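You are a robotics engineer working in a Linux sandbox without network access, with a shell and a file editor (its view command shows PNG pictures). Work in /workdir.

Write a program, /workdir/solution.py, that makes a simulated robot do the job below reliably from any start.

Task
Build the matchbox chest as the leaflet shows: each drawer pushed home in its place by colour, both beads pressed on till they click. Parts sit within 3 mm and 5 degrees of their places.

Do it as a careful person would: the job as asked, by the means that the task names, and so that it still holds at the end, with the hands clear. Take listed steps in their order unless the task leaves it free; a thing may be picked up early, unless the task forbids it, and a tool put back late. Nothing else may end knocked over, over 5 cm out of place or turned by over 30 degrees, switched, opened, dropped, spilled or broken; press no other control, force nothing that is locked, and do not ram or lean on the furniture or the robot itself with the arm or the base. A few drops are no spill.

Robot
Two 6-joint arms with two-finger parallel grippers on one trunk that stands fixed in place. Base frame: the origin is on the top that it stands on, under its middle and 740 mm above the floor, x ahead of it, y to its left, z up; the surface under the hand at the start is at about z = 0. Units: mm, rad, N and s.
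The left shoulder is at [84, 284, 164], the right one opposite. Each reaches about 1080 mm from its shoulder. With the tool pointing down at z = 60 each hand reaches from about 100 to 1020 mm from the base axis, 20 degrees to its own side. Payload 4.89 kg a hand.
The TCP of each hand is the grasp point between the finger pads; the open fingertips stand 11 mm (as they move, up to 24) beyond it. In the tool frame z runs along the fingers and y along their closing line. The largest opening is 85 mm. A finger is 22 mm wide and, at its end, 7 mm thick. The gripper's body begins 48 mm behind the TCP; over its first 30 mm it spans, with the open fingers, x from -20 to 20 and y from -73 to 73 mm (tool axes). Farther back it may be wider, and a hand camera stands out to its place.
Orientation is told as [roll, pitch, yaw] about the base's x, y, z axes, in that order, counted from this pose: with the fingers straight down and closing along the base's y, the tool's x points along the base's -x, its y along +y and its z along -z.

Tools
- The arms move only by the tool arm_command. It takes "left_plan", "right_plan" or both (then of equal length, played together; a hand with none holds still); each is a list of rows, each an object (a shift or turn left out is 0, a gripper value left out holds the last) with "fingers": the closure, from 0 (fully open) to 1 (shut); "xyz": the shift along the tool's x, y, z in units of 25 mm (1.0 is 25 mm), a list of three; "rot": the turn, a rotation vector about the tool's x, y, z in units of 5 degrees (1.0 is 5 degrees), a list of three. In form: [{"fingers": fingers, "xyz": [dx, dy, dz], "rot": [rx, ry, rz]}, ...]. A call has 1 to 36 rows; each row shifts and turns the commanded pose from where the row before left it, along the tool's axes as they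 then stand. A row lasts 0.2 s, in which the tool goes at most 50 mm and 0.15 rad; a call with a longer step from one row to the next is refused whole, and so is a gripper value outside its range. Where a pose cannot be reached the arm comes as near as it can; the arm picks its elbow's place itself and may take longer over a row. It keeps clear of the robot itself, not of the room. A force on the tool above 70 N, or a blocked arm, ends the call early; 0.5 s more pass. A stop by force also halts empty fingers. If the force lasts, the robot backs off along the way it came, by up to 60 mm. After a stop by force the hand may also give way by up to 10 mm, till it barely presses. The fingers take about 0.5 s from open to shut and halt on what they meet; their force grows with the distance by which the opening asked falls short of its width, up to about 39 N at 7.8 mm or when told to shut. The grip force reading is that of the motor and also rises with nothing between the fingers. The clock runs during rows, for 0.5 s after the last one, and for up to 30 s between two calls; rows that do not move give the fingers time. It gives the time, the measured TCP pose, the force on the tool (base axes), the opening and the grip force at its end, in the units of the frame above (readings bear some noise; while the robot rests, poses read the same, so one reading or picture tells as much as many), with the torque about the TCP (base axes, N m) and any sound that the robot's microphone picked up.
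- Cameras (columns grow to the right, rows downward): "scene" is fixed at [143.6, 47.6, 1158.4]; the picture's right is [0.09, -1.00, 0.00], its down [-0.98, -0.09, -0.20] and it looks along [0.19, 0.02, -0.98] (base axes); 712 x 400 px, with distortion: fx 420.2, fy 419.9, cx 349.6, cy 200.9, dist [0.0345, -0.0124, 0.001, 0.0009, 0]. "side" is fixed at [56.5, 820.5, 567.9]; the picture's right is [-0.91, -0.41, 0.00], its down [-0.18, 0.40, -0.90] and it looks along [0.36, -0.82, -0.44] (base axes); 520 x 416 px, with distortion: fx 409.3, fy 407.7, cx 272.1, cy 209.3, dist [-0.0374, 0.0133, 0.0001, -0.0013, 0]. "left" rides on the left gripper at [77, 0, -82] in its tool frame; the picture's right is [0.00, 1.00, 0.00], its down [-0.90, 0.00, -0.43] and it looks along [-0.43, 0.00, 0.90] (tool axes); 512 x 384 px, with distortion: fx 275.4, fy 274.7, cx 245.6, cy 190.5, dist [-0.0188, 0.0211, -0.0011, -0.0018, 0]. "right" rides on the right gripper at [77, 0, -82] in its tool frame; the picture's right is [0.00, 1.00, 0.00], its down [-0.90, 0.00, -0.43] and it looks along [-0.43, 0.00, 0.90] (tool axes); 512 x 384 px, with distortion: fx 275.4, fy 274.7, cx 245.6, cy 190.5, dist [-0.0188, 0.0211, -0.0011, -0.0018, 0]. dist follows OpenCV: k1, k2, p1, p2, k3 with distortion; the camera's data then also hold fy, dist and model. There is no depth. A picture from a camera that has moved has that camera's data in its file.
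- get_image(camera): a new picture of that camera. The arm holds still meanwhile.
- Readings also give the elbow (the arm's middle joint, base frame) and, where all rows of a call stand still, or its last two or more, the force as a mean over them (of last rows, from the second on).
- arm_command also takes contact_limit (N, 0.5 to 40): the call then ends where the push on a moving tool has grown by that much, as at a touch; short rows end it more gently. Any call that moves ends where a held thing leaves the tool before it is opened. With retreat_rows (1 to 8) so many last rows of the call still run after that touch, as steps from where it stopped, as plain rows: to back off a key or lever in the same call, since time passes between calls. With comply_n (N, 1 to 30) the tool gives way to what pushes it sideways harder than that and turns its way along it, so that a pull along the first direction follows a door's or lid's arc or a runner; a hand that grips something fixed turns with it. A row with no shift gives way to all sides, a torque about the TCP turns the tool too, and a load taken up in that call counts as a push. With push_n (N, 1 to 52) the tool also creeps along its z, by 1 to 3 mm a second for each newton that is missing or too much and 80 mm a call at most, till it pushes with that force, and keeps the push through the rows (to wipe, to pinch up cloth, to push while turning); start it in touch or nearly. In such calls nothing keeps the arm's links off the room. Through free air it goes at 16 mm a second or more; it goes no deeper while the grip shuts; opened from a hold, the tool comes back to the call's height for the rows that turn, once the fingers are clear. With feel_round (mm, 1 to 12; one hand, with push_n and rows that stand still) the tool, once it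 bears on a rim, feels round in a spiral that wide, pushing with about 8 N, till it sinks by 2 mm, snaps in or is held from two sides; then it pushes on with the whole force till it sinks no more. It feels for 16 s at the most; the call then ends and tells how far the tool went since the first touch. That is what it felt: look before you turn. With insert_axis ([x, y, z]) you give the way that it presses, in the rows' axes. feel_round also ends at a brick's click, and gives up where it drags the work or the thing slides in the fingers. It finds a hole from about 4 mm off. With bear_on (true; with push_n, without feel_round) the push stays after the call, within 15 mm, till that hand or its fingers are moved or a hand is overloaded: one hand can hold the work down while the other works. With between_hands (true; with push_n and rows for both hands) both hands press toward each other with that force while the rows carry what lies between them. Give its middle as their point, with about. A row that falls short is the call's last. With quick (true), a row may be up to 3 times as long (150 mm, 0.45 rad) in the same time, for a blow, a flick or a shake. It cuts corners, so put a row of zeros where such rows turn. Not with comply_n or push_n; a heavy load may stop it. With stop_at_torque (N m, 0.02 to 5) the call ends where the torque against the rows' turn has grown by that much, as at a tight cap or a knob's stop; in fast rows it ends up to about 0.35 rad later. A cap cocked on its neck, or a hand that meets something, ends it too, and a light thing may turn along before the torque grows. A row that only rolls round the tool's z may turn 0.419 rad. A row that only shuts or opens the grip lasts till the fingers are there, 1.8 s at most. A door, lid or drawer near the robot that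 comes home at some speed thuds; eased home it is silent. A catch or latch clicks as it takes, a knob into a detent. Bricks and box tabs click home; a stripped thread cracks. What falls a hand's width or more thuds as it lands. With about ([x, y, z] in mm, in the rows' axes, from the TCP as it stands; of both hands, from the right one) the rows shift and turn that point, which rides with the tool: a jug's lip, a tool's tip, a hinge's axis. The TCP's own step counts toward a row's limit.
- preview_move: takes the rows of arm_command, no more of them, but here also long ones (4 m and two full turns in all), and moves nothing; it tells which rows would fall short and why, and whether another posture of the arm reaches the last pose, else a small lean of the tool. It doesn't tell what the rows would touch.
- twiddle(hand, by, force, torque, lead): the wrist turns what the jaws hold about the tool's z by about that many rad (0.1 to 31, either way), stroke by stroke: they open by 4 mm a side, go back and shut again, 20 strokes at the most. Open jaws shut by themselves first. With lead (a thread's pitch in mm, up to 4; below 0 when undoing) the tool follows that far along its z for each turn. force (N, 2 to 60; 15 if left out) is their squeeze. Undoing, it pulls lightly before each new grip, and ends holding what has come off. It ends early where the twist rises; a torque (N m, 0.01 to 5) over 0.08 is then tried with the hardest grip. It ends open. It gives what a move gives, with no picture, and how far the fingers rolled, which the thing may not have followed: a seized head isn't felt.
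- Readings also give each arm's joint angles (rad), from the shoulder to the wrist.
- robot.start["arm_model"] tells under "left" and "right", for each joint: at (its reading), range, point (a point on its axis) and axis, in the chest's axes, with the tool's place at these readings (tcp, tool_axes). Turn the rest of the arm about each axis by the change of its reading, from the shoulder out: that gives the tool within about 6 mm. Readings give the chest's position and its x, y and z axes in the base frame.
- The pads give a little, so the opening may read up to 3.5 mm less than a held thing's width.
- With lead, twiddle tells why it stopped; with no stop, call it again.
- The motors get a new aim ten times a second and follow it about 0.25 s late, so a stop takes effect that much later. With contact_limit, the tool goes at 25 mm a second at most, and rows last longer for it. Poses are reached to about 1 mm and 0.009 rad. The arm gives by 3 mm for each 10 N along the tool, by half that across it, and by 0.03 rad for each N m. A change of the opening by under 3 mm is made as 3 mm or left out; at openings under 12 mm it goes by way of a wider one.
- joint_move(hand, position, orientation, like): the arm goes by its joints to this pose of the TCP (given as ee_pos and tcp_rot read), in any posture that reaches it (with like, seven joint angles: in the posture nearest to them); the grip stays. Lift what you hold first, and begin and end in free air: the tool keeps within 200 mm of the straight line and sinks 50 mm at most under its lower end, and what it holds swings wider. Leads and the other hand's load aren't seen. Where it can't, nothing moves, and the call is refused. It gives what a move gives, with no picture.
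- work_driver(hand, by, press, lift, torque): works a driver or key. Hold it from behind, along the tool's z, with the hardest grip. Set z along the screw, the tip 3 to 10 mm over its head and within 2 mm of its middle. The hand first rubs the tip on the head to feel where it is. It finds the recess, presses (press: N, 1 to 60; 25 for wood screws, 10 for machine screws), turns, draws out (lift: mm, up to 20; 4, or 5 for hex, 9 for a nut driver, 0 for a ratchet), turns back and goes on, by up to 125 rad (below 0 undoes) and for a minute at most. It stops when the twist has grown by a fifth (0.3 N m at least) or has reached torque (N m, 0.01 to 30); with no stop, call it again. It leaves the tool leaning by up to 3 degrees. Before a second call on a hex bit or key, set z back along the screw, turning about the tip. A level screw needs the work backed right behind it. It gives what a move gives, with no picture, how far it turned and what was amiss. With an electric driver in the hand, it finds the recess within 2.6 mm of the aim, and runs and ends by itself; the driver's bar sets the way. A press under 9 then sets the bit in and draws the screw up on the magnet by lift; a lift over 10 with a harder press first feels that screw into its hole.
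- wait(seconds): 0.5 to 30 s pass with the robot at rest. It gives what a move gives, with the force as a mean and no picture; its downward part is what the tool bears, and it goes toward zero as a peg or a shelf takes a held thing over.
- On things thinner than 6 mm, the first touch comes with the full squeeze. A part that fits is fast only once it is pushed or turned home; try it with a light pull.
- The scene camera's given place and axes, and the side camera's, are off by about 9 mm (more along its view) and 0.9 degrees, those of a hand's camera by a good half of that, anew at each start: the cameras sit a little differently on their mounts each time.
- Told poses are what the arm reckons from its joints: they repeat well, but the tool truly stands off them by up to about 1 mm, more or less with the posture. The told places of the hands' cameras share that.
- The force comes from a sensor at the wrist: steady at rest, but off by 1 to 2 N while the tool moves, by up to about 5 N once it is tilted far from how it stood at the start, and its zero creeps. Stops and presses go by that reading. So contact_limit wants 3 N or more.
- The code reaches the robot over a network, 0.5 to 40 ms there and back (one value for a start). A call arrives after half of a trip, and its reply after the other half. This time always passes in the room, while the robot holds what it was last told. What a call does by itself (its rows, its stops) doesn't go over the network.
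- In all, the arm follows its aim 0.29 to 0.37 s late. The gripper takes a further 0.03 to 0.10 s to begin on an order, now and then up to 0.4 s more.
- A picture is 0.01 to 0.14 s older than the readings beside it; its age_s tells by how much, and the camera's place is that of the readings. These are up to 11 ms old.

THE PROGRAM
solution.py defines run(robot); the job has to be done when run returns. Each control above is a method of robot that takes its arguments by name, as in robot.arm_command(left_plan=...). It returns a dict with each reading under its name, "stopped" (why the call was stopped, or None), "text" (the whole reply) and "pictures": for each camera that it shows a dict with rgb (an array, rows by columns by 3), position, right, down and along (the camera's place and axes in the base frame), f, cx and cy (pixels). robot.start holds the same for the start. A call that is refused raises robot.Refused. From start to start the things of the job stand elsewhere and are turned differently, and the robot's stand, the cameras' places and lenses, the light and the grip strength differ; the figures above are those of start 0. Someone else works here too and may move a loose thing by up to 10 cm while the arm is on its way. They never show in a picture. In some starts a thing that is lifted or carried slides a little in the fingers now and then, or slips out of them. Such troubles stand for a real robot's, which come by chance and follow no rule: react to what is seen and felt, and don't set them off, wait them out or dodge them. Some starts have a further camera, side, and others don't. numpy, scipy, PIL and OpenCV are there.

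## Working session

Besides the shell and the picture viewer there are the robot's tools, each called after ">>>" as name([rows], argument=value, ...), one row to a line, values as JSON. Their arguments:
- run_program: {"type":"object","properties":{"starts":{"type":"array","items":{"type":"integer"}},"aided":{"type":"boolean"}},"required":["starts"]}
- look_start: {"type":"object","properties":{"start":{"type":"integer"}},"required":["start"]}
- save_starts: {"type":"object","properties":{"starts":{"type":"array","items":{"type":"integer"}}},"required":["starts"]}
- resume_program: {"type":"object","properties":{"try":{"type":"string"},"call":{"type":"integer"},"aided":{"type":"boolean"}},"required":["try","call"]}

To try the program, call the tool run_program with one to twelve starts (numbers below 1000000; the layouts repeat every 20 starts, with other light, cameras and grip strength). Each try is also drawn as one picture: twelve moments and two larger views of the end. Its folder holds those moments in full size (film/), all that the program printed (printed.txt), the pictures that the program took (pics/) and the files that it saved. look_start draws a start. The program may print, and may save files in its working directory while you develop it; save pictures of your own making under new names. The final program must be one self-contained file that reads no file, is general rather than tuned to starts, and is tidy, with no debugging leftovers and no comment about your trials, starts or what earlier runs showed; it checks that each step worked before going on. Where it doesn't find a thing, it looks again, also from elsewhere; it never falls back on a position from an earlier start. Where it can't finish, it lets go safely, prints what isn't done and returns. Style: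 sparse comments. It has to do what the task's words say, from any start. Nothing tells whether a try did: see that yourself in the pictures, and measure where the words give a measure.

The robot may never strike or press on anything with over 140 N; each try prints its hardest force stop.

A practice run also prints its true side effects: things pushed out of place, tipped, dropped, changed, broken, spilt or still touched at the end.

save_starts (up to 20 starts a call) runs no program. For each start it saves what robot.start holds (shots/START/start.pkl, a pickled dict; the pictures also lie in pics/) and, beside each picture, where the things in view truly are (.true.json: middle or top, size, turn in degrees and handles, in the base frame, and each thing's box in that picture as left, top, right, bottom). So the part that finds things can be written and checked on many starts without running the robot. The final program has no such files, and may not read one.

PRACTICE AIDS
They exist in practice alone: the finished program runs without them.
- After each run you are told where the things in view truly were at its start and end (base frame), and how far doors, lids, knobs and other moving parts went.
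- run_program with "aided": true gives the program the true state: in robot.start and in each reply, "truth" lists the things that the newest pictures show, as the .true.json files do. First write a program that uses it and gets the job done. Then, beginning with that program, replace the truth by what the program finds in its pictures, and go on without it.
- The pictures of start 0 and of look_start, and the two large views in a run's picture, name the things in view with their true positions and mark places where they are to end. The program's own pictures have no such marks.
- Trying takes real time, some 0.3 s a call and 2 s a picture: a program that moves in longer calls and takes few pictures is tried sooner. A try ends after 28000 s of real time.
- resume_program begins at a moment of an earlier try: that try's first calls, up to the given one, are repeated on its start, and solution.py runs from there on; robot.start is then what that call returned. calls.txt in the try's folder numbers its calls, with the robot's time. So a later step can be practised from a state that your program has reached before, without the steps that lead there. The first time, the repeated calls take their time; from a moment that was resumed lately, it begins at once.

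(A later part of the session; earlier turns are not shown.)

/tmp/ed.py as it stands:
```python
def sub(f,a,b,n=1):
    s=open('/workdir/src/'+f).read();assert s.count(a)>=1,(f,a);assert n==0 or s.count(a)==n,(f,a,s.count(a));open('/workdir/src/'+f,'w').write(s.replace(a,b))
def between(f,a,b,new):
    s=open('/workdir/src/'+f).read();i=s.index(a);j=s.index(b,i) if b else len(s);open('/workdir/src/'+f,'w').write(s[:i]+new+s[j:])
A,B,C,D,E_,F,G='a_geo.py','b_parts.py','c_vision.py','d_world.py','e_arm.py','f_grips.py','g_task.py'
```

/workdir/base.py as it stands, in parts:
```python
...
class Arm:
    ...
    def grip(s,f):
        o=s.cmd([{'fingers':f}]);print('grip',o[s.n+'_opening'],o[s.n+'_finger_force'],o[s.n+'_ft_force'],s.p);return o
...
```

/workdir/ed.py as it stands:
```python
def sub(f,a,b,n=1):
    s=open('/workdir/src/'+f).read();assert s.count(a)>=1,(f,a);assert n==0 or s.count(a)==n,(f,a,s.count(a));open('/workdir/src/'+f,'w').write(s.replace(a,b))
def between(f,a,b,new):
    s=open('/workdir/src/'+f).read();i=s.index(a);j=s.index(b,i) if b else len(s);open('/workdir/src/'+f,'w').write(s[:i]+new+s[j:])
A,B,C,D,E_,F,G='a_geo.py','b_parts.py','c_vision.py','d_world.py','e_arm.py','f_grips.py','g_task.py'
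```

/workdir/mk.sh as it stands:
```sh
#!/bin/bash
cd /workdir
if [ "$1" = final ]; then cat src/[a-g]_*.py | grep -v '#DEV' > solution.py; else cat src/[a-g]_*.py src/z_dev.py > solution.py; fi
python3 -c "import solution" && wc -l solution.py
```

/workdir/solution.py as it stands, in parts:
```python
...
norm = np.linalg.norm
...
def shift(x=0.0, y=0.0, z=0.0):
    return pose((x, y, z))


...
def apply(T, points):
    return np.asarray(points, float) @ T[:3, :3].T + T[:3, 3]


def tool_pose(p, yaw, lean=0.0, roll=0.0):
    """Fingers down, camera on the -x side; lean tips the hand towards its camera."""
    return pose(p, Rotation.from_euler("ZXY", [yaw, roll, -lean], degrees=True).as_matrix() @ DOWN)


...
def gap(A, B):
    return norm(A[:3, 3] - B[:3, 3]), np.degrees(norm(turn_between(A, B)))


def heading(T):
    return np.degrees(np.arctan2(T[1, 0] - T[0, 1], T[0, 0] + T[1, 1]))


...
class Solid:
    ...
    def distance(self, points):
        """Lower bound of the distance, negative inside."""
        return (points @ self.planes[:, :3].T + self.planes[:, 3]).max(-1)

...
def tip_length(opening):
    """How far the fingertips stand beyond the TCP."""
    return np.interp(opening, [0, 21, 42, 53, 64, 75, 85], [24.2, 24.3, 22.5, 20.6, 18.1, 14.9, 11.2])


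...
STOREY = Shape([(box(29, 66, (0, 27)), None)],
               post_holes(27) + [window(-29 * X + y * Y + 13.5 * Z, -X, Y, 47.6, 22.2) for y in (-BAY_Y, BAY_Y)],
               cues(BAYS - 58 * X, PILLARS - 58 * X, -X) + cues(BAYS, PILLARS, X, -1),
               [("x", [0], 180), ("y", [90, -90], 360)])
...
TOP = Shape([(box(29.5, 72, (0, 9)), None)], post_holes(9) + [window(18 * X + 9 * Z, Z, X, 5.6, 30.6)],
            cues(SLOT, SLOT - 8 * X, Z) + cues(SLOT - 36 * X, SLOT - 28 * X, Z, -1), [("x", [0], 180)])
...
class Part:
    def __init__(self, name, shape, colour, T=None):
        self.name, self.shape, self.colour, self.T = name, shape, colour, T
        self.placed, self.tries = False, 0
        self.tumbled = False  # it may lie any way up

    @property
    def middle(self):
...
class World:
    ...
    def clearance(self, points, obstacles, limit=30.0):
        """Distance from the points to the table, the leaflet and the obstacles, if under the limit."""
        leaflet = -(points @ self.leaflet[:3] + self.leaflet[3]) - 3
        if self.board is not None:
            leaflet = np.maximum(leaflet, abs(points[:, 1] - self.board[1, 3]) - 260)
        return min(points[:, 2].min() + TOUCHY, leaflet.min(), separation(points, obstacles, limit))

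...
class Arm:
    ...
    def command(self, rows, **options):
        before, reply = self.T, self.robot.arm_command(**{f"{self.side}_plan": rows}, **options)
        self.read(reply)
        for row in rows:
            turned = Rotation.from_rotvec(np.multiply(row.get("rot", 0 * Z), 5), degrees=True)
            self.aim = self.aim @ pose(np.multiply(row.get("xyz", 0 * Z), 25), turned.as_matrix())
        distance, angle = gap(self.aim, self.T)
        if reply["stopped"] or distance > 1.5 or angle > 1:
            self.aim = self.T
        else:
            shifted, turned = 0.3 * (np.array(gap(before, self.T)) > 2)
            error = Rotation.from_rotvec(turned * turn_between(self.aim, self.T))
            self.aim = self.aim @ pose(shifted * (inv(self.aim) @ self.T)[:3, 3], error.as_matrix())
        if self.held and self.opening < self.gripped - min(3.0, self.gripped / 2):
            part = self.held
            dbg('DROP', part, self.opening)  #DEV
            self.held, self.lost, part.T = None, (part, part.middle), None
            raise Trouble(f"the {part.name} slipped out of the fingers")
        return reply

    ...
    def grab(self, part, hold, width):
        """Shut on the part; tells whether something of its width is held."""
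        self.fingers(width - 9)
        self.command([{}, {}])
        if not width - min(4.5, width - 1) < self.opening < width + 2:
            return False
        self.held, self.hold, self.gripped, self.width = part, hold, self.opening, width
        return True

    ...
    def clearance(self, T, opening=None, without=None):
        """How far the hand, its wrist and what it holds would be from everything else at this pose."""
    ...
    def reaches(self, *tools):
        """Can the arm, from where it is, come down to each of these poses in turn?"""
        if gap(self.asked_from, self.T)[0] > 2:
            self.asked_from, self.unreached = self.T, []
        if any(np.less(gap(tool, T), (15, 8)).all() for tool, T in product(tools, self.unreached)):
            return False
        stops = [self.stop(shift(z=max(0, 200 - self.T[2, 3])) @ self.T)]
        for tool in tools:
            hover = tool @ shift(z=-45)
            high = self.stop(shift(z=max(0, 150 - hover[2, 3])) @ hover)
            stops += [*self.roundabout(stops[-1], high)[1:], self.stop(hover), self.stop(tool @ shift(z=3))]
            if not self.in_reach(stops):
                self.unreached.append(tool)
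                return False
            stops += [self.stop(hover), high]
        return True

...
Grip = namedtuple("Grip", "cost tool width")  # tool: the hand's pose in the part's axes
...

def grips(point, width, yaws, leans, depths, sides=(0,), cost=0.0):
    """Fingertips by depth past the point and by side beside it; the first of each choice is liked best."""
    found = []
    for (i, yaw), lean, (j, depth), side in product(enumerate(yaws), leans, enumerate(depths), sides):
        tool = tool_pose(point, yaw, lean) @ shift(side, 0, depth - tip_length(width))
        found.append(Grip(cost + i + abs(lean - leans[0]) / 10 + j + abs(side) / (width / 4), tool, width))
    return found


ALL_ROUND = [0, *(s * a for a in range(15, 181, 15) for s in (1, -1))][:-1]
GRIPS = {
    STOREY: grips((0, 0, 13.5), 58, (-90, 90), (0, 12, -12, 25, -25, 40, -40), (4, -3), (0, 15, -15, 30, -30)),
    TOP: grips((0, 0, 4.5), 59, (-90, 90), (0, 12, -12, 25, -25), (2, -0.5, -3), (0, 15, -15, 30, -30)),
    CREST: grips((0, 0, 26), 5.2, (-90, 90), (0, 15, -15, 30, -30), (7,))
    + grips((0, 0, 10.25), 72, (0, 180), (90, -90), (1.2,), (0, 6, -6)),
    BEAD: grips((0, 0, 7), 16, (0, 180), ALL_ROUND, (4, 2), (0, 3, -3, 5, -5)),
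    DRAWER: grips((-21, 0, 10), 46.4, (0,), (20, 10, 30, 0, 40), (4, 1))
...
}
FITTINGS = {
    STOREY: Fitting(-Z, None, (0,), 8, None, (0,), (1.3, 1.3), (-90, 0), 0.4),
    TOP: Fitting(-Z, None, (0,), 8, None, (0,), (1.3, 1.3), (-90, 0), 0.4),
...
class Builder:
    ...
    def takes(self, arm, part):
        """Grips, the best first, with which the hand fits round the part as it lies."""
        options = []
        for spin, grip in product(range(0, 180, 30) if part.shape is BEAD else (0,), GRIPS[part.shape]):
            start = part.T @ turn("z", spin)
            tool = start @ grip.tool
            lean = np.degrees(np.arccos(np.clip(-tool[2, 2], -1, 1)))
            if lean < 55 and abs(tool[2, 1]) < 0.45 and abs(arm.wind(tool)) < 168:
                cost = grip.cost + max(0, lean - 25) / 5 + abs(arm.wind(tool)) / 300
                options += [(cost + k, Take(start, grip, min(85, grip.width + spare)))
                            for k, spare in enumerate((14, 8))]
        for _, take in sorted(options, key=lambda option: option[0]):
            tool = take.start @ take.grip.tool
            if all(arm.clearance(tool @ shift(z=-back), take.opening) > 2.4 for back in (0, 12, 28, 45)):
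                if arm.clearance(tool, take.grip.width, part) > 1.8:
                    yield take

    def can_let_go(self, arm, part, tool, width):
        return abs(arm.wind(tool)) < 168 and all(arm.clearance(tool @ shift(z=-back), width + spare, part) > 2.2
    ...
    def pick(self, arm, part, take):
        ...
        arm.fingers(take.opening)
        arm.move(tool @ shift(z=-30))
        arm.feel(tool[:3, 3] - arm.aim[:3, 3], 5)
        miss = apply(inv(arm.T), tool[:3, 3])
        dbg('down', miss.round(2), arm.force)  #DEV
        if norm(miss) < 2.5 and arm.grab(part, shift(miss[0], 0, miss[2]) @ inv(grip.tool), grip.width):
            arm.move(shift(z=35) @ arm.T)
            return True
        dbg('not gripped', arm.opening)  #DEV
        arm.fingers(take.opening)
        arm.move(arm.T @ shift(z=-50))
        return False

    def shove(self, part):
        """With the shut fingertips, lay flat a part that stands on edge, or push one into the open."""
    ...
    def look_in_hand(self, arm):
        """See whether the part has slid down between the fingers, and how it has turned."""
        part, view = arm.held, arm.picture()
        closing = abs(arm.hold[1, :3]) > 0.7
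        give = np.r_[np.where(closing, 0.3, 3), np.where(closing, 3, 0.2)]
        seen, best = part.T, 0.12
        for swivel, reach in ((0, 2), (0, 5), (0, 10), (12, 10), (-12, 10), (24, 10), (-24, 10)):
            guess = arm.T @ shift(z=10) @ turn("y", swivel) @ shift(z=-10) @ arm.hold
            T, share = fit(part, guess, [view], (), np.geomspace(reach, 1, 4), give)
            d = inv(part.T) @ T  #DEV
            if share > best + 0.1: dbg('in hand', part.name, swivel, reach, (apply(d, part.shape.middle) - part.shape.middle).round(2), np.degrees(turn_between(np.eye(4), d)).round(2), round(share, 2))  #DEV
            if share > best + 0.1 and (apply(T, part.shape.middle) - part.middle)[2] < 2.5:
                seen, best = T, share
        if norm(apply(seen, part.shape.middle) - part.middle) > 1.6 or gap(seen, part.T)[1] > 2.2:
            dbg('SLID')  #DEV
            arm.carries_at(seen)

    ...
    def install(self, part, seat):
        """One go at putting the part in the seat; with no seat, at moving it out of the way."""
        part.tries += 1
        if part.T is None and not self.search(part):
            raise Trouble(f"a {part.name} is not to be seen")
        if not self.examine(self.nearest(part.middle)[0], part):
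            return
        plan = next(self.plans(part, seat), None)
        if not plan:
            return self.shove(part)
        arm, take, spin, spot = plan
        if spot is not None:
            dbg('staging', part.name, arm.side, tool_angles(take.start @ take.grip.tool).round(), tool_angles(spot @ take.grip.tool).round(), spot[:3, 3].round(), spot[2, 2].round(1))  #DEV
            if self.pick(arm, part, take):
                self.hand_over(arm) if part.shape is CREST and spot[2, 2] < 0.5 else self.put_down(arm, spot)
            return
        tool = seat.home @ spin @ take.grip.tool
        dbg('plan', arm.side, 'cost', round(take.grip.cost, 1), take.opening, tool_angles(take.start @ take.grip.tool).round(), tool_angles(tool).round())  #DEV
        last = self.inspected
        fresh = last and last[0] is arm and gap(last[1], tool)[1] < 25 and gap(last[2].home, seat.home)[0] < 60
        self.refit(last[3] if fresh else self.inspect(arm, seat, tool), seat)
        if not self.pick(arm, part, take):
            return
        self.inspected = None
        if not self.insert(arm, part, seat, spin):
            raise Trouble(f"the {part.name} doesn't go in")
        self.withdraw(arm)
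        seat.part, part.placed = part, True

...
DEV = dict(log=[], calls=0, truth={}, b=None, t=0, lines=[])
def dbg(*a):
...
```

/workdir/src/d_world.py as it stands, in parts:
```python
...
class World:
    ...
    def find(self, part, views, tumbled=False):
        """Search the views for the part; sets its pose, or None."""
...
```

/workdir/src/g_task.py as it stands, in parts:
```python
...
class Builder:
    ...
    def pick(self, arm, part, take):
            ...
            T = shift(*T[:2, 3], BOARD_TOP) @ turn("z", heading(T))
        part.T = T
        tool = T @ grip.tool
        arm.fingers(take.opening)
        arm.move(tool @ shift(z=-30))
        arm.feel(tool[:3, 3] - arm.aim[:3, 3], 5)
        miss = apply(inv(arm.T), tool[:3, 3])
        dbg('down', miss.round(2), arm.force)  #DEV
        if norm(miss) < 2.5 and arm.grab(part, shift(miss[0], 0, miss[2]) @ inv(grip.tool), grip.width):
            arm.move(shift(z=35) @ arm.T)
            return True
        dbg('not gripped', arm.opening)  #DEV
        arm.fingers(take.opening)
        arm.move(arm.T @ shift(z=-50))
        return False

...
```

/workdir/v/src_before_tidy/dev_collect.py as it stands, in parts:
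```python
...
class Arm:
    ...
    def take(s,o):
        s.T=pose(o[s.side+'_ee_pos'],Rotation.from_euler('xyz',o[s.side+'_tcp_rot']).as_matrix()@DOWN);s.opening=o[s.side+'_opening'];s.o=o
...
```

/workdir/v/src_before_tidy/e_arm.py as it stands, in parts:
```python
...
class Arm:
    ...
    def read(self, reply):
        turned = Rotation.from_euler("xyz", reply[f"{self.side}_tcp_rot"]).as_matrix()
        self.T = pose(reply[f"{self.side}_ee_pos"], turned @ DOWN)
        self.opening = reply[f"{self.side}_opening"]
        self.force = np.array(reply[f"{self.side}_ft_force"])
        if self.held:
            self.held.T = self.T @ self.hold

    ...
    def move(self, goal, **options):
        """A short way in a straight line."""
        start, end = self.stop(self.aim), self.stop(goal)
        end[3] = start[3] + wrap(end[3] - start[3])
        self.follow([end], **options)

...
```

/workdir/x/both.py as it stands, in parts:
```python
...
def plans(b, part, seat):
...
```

```bash
cd /workdir && cat > e1.py <<'E'
from ed import *
between(F,'def grips(point','ALL_ROUND =','''def grips(point, width, yaws, leans, depths, sides=(0,), cost=0.0):
    """Fingertips by depth past the point and by side beside it; the first of each choice is liked best."""
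    found = []
    for (i, yaw), lean, (j, depth), side in product(enumerate(yaws), leans, enumerate(depths), sides):
        tool = tool_pose(point, yaw, lean) @ shift(side, 0, depth - tip_length(width))
        found.append(Grip(cost + i + abs(lean - leans[0]) / 10 + j + abs(side) / (width / 4), tool, width))
    return found


def bite(shape, grip):
    """Area of a finger pad that lies on the shape."""
    pad = np.mgrid[-10.5:11, :1, -37.5:0].reshape(3, -1).T + (0, grip.width / 2 - 1.5, tip_length(grip.width))
    return max((shape.solids[0].distance(apply(grip.tool, pad * (1, side, 1))) < 0).sum() for side in (1, -1))


''')
sub(F,'''    STOREY: grips((0, 0, 13.5), 58, (-90, 90), (0, 12, -12, 25, -25, 40, -40), (4, -3), (0, 15, -15, 30, -30)),
    TOP: grips((0, 0, 4.5), 59, (-90, 90), (0, 12, -12, 25, -25), (2, -0.5, -3), (0, 15, -15, 30, -30)),
''','''    STOREY: grips((0, 0, 13.5), 58, (-90, 90), (0, 12, -12, 25, -25, 40, -40), (4, -3), LENGTHWISE),
    TOP: grips((0, 0, 4.5), 59, (-90, 90), (0, 12, -12, 25, -25), (2, -0.5, -3), LENGTHWISE),
''')
sub(F,'''GRIPS = {
''','''LENGTHWISE = (0, 15, -15, 30, -30, 48, -48)
GRIPS = {
''')
sub(F,'''FITTINGS = {
''','''GRIPS = {shape: [grip for grip in choices if bite(shape, grip) > 20] for shape, choices in GRIPS.items()}
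FITTINGS = {
''')
sub(E_,'''        if not width - min(4.5, width - 1) < self.opening < width + 2:
            return False
        self.held, self.hold, self.gripped, self.width = part, hold, self.opening, width
''','''        dbg('grab', part.name, width, self.opening)  #DEV
        if abs(self.opening - width) > min(4.5, width - 1):
            return False
        self.held, self.hold, self.gripped, self.width = part, hold, min(self.opening, width - 1), width
''')
sub(B,'''        self.tumbled = False  # it may lie any way up
''','''        self.tumbled = False  # it may lie any way up
        self.misses = []  # poses of the hand at which it got no hold
''')
sub(G,'''            tool = take.start @ take.grip.tool
            if all(arm.clearance(tool @ shift(z=-back), take.opening) > 2.4 for back in (0, 12, 28, 45)):
                if arm.clearance(tool, take.grip.width, part) > 1.8:
                    yield take
''','''            tool = take.start @ take.grip.tool
            if (not any(alike(tool, miss, 4, 20) for miss in part.misses)
                    and all(arm.clearance(tool @ shift(z=-back), take.opening) > 2.4 for back in (0, 12, 28, 45))
                    and arm.clearance(tool, take.grip.width, part) > 1.8):
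                yield take
''')
sub(A,'''def heading(T):''','''def alike(A, B, distance, angle):
    return np.less(gap(A, B), (distance, angle)).all()


def heading(T):''')
sub(E_,'np.less(gap(tool, T), (15, 8)).all() for','alike(tool, T, 15, 8) for')
sub(E_,'''        distance, angle = gap(self.aim, self.T)
        if reply["stopped"] or distance > 1.5 or angle > 1:
''','''        if reply["stopped"] or not alike(self.aim, self.T, 1.5, 1):
''')
sub(G,'''        dbg('not gripped', arm.opening)  #DEV
''','''        dbg('not gripped', arm.opening)  #DEV
        part.misses.append(tool)
''')
sub(G,'''        plan = next(self.plans(part, seat), None)
        if not plan:
            return self.shove(part)
''','''        plan = len(part.misses) < 3 and next(self.plans(part, seat), None)
        if not plan:
            part.misses = []
            return self.shove(part)
''')
sub(G,'''        if norm(apply(seen, part.shape.middle) - part.middle) > 1.6 or gap(seen, part.T)[1] > 2.2:
''','''        if norm(apply(seen, part.shape.corners) - apply(part.T, part.shape.corners), axis=1).max() > 1.7:
''')
E
python3 e1.py && ./mk.sh && python3 -c "
from solution import *
print({len(v) for v in GRIPS.values()}, [GRIPS[s][0].cost for s in GRIPS])"; cat x/drop.py x/both.py x.sh; cat rs.py
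```

```text
1810 solution.py
{480, 164, 394, 150, 22} [0.0, 0.0, 0.0, 0.0, 0.0]
RNG = None
_follow, _insert = Arm.follow, Builder.insert
def insert(b, arm, part, seat, spin):
    global RNG
    if RNG is None: RNG = np.random.default_rng(int(abs(b.robot.start['left_ee_pos'][0]) * 10 + abs(b.robot.start['right_ee_pos'][1]) * 1000))
    seen = DEV.setdefault('dropped', [])
    if part not in seen:
        seen.append(part)
        DEV['arm'] = RNG.random() < (1 if part.shape in (CREST,) else 0.7 if part.shape is BEAD else 0.5)
    return _insert(b, arm, part, seat, spin)
def follow(arm, stops, **options):
    if not (DEV.get('arm') and arm.held): return _follow(arm, stops, **options)
    DEV['arm'] = False
    rows = arm.rows(arm.path([arm.stop(arm.aim), *stops]))[:33]
    k = int(RNG.integers(0, len(rows)))
    part = arm.held; rows = (rows + [{}, {}, {}])[:k + 3]; rows[k] = dict(rows[k], fingers=float(max(0, 1 - (arm.width + 12) / 85)))
    arm.command(rows)
    dbg('FORCED DROP', part, k, len(rows))
    arm.held, arm.lost, part.T = None, (part, part.middle), None
    raise Trouble(f"the {part.name} was dropped")
Arm.follow, Builder.insert = follow, insert
RNG = None
_follow, _insert = Arm.follow, Builder.insert
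def insert(b, arm, part, seat, spin):
    global RNG
    if RNG is None: RNG = np.random.default_rng(int(abs(b.robot.start['left_ee_pos'][0]) * 10 + abs(b.robot.start['right_ee_pos'][1]) * 1000))
    seen = DEV.setdefault('dropped', [])
    if part not in seen:
        seen.append(part)
        DEV['arm'] = RNG.random() < (1 if part.shape in (CREST,) else 0.7 if part.shape is BEAD else 0.5)
    return _insert(b, arm, part, seat, spin)
def follow(arm, stops, **options):
    if not (DEV.get('arm') and arm.held): return _follow(arm, stops, **options)
    DEV['arm'] = False
    rows = arm.rows(arm.path([arm.stop(arm.aim), *stops]))[:33]
    k = int(RNG.integers(0, len(rows)))
    part = arm.held; rows = (rows + [{}, {}, {}])[:k + 3]; rows[k] = dict(rows[k], fingers=float(max(0, 1 - (arm.width + 12) / 85)))
    arm.command(rows)
    dbg('FORCED DROP', part, k, len(rows))
    arm.held, arm.lost, part.T = None, (part, part.middle), None
    raise Trouble(f"the {part.name} was dropped")
Arm.follow, Builder.insert = follow, insert
_plans = Builder.plans
RNG2 = None
def plans(b, part, seat):
    global RNG2
    if RNG2 is None: RNG2 = np.random.default_rng(int(abs(b.robot.start['left_ee_pos'][1]) * 10))
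    seen = DEV.setdefault('shoved', [])
    if part not in seen:
        seen.append(part)
        if part.shape is not CREST and RNG2.random() < 0.25:
            dbg('FORCED SHOVE', part)
            return iter(())
    return _plans(b, part, seat)
Builder.plans = plans
#!/bin/bash
cd /workdir; cat src/[a-g]_*.py src/z_dev.py $1 > solution.py; python3 -c "import solution"
import pickle,sys,glob,os
run=sorted(glob.glob(f'/workdir/runs/{sys.argv[1]}*'))[0];c=pickle.load(open(run+'/checks.pkl','rb'))[int(sys.argv[2])]
os.system('./mk.sh');open('solution.py','a').write(f"\nRESUME = pickle.loads({pickle.dumps(c)!r})\n"+(open(sys.argv[3]).read() if len(sys.argv)>3 else ''));print(os.path.basename(run),'call',c['call'])
```

```bash
cd /workdir && python3 - <<'E'
from ed import *
sub(G,'''grip.width):
            arm.move(shift(z=35) @ arm.T)
            return True
''','''grip.width):
            part.misses = []
            arm.move(shift(z=35) @ arm.T)
            return True
''')
E
./mk.sh; cat > judge.py <<'E'
"""digest of dev logs: events only"""
import sys,glob,re
for pat in sys.argv[1:]:
    for d in sorted(glob.glob(f'/workdir/runs/{pat}*')):
        try:L=open(d+'/dbg.txt').read().split('\n')
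        except Exception:print(d,'no log');continue
        ev=[];n=0
        for l in L:
            t=l[l.find(']')+2:]
            if t.startswith('====='):step=t.split()[1]
            if t.startswith('insert'):
                n+=1
            elif not t.startswith(('settle','push ','in hand','SLID','rim','reach')):
                if n>2:ev.append(f'{step}:ins x{n}')
                n=0
            if t.startswith(('DROP','FORCED','CRASH','lost','shoved','staging','not gripped')):ev.append(f"{step}:{re.sub(r' *[\[].*','',t)}")
            if t.startswith('TROUBLE') and 'slipped' not in t and 'dropped' not in t:ev.append(f'{step}:{t[:70]}')
            if t.startswith('STOPPED') and 'held thing' not in t:ev.append(f'{step}:{t[:90]}')
            if t.startswith('found') and 'None' in t:ev.append(t)
            if t.startswith('=====') and 'review' in t:ev.append('R')
            step=globals().get('step','s')
        print(d[-11:],L[-2][:14],'|','; '.join(ev))
E
python3 judge.py 022_start2[0-5]
```

```text
1811 solution.py
022_start20 [981 1239s p17 | 2:lost storey; R; R
022_start22 [970 1264s p15 | 1:lost storey; 1:ins x3; 9:ins x12; 12:staging red drawer right; R
022_start23 [891 1196s p16 | 1:DROP storey; 2:lost storey; R
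022_start24 [975 1209s p15 | 9:staging red drawer right; R; R
022_start25 [869 1094s p14 | 7:ins x3; R
```

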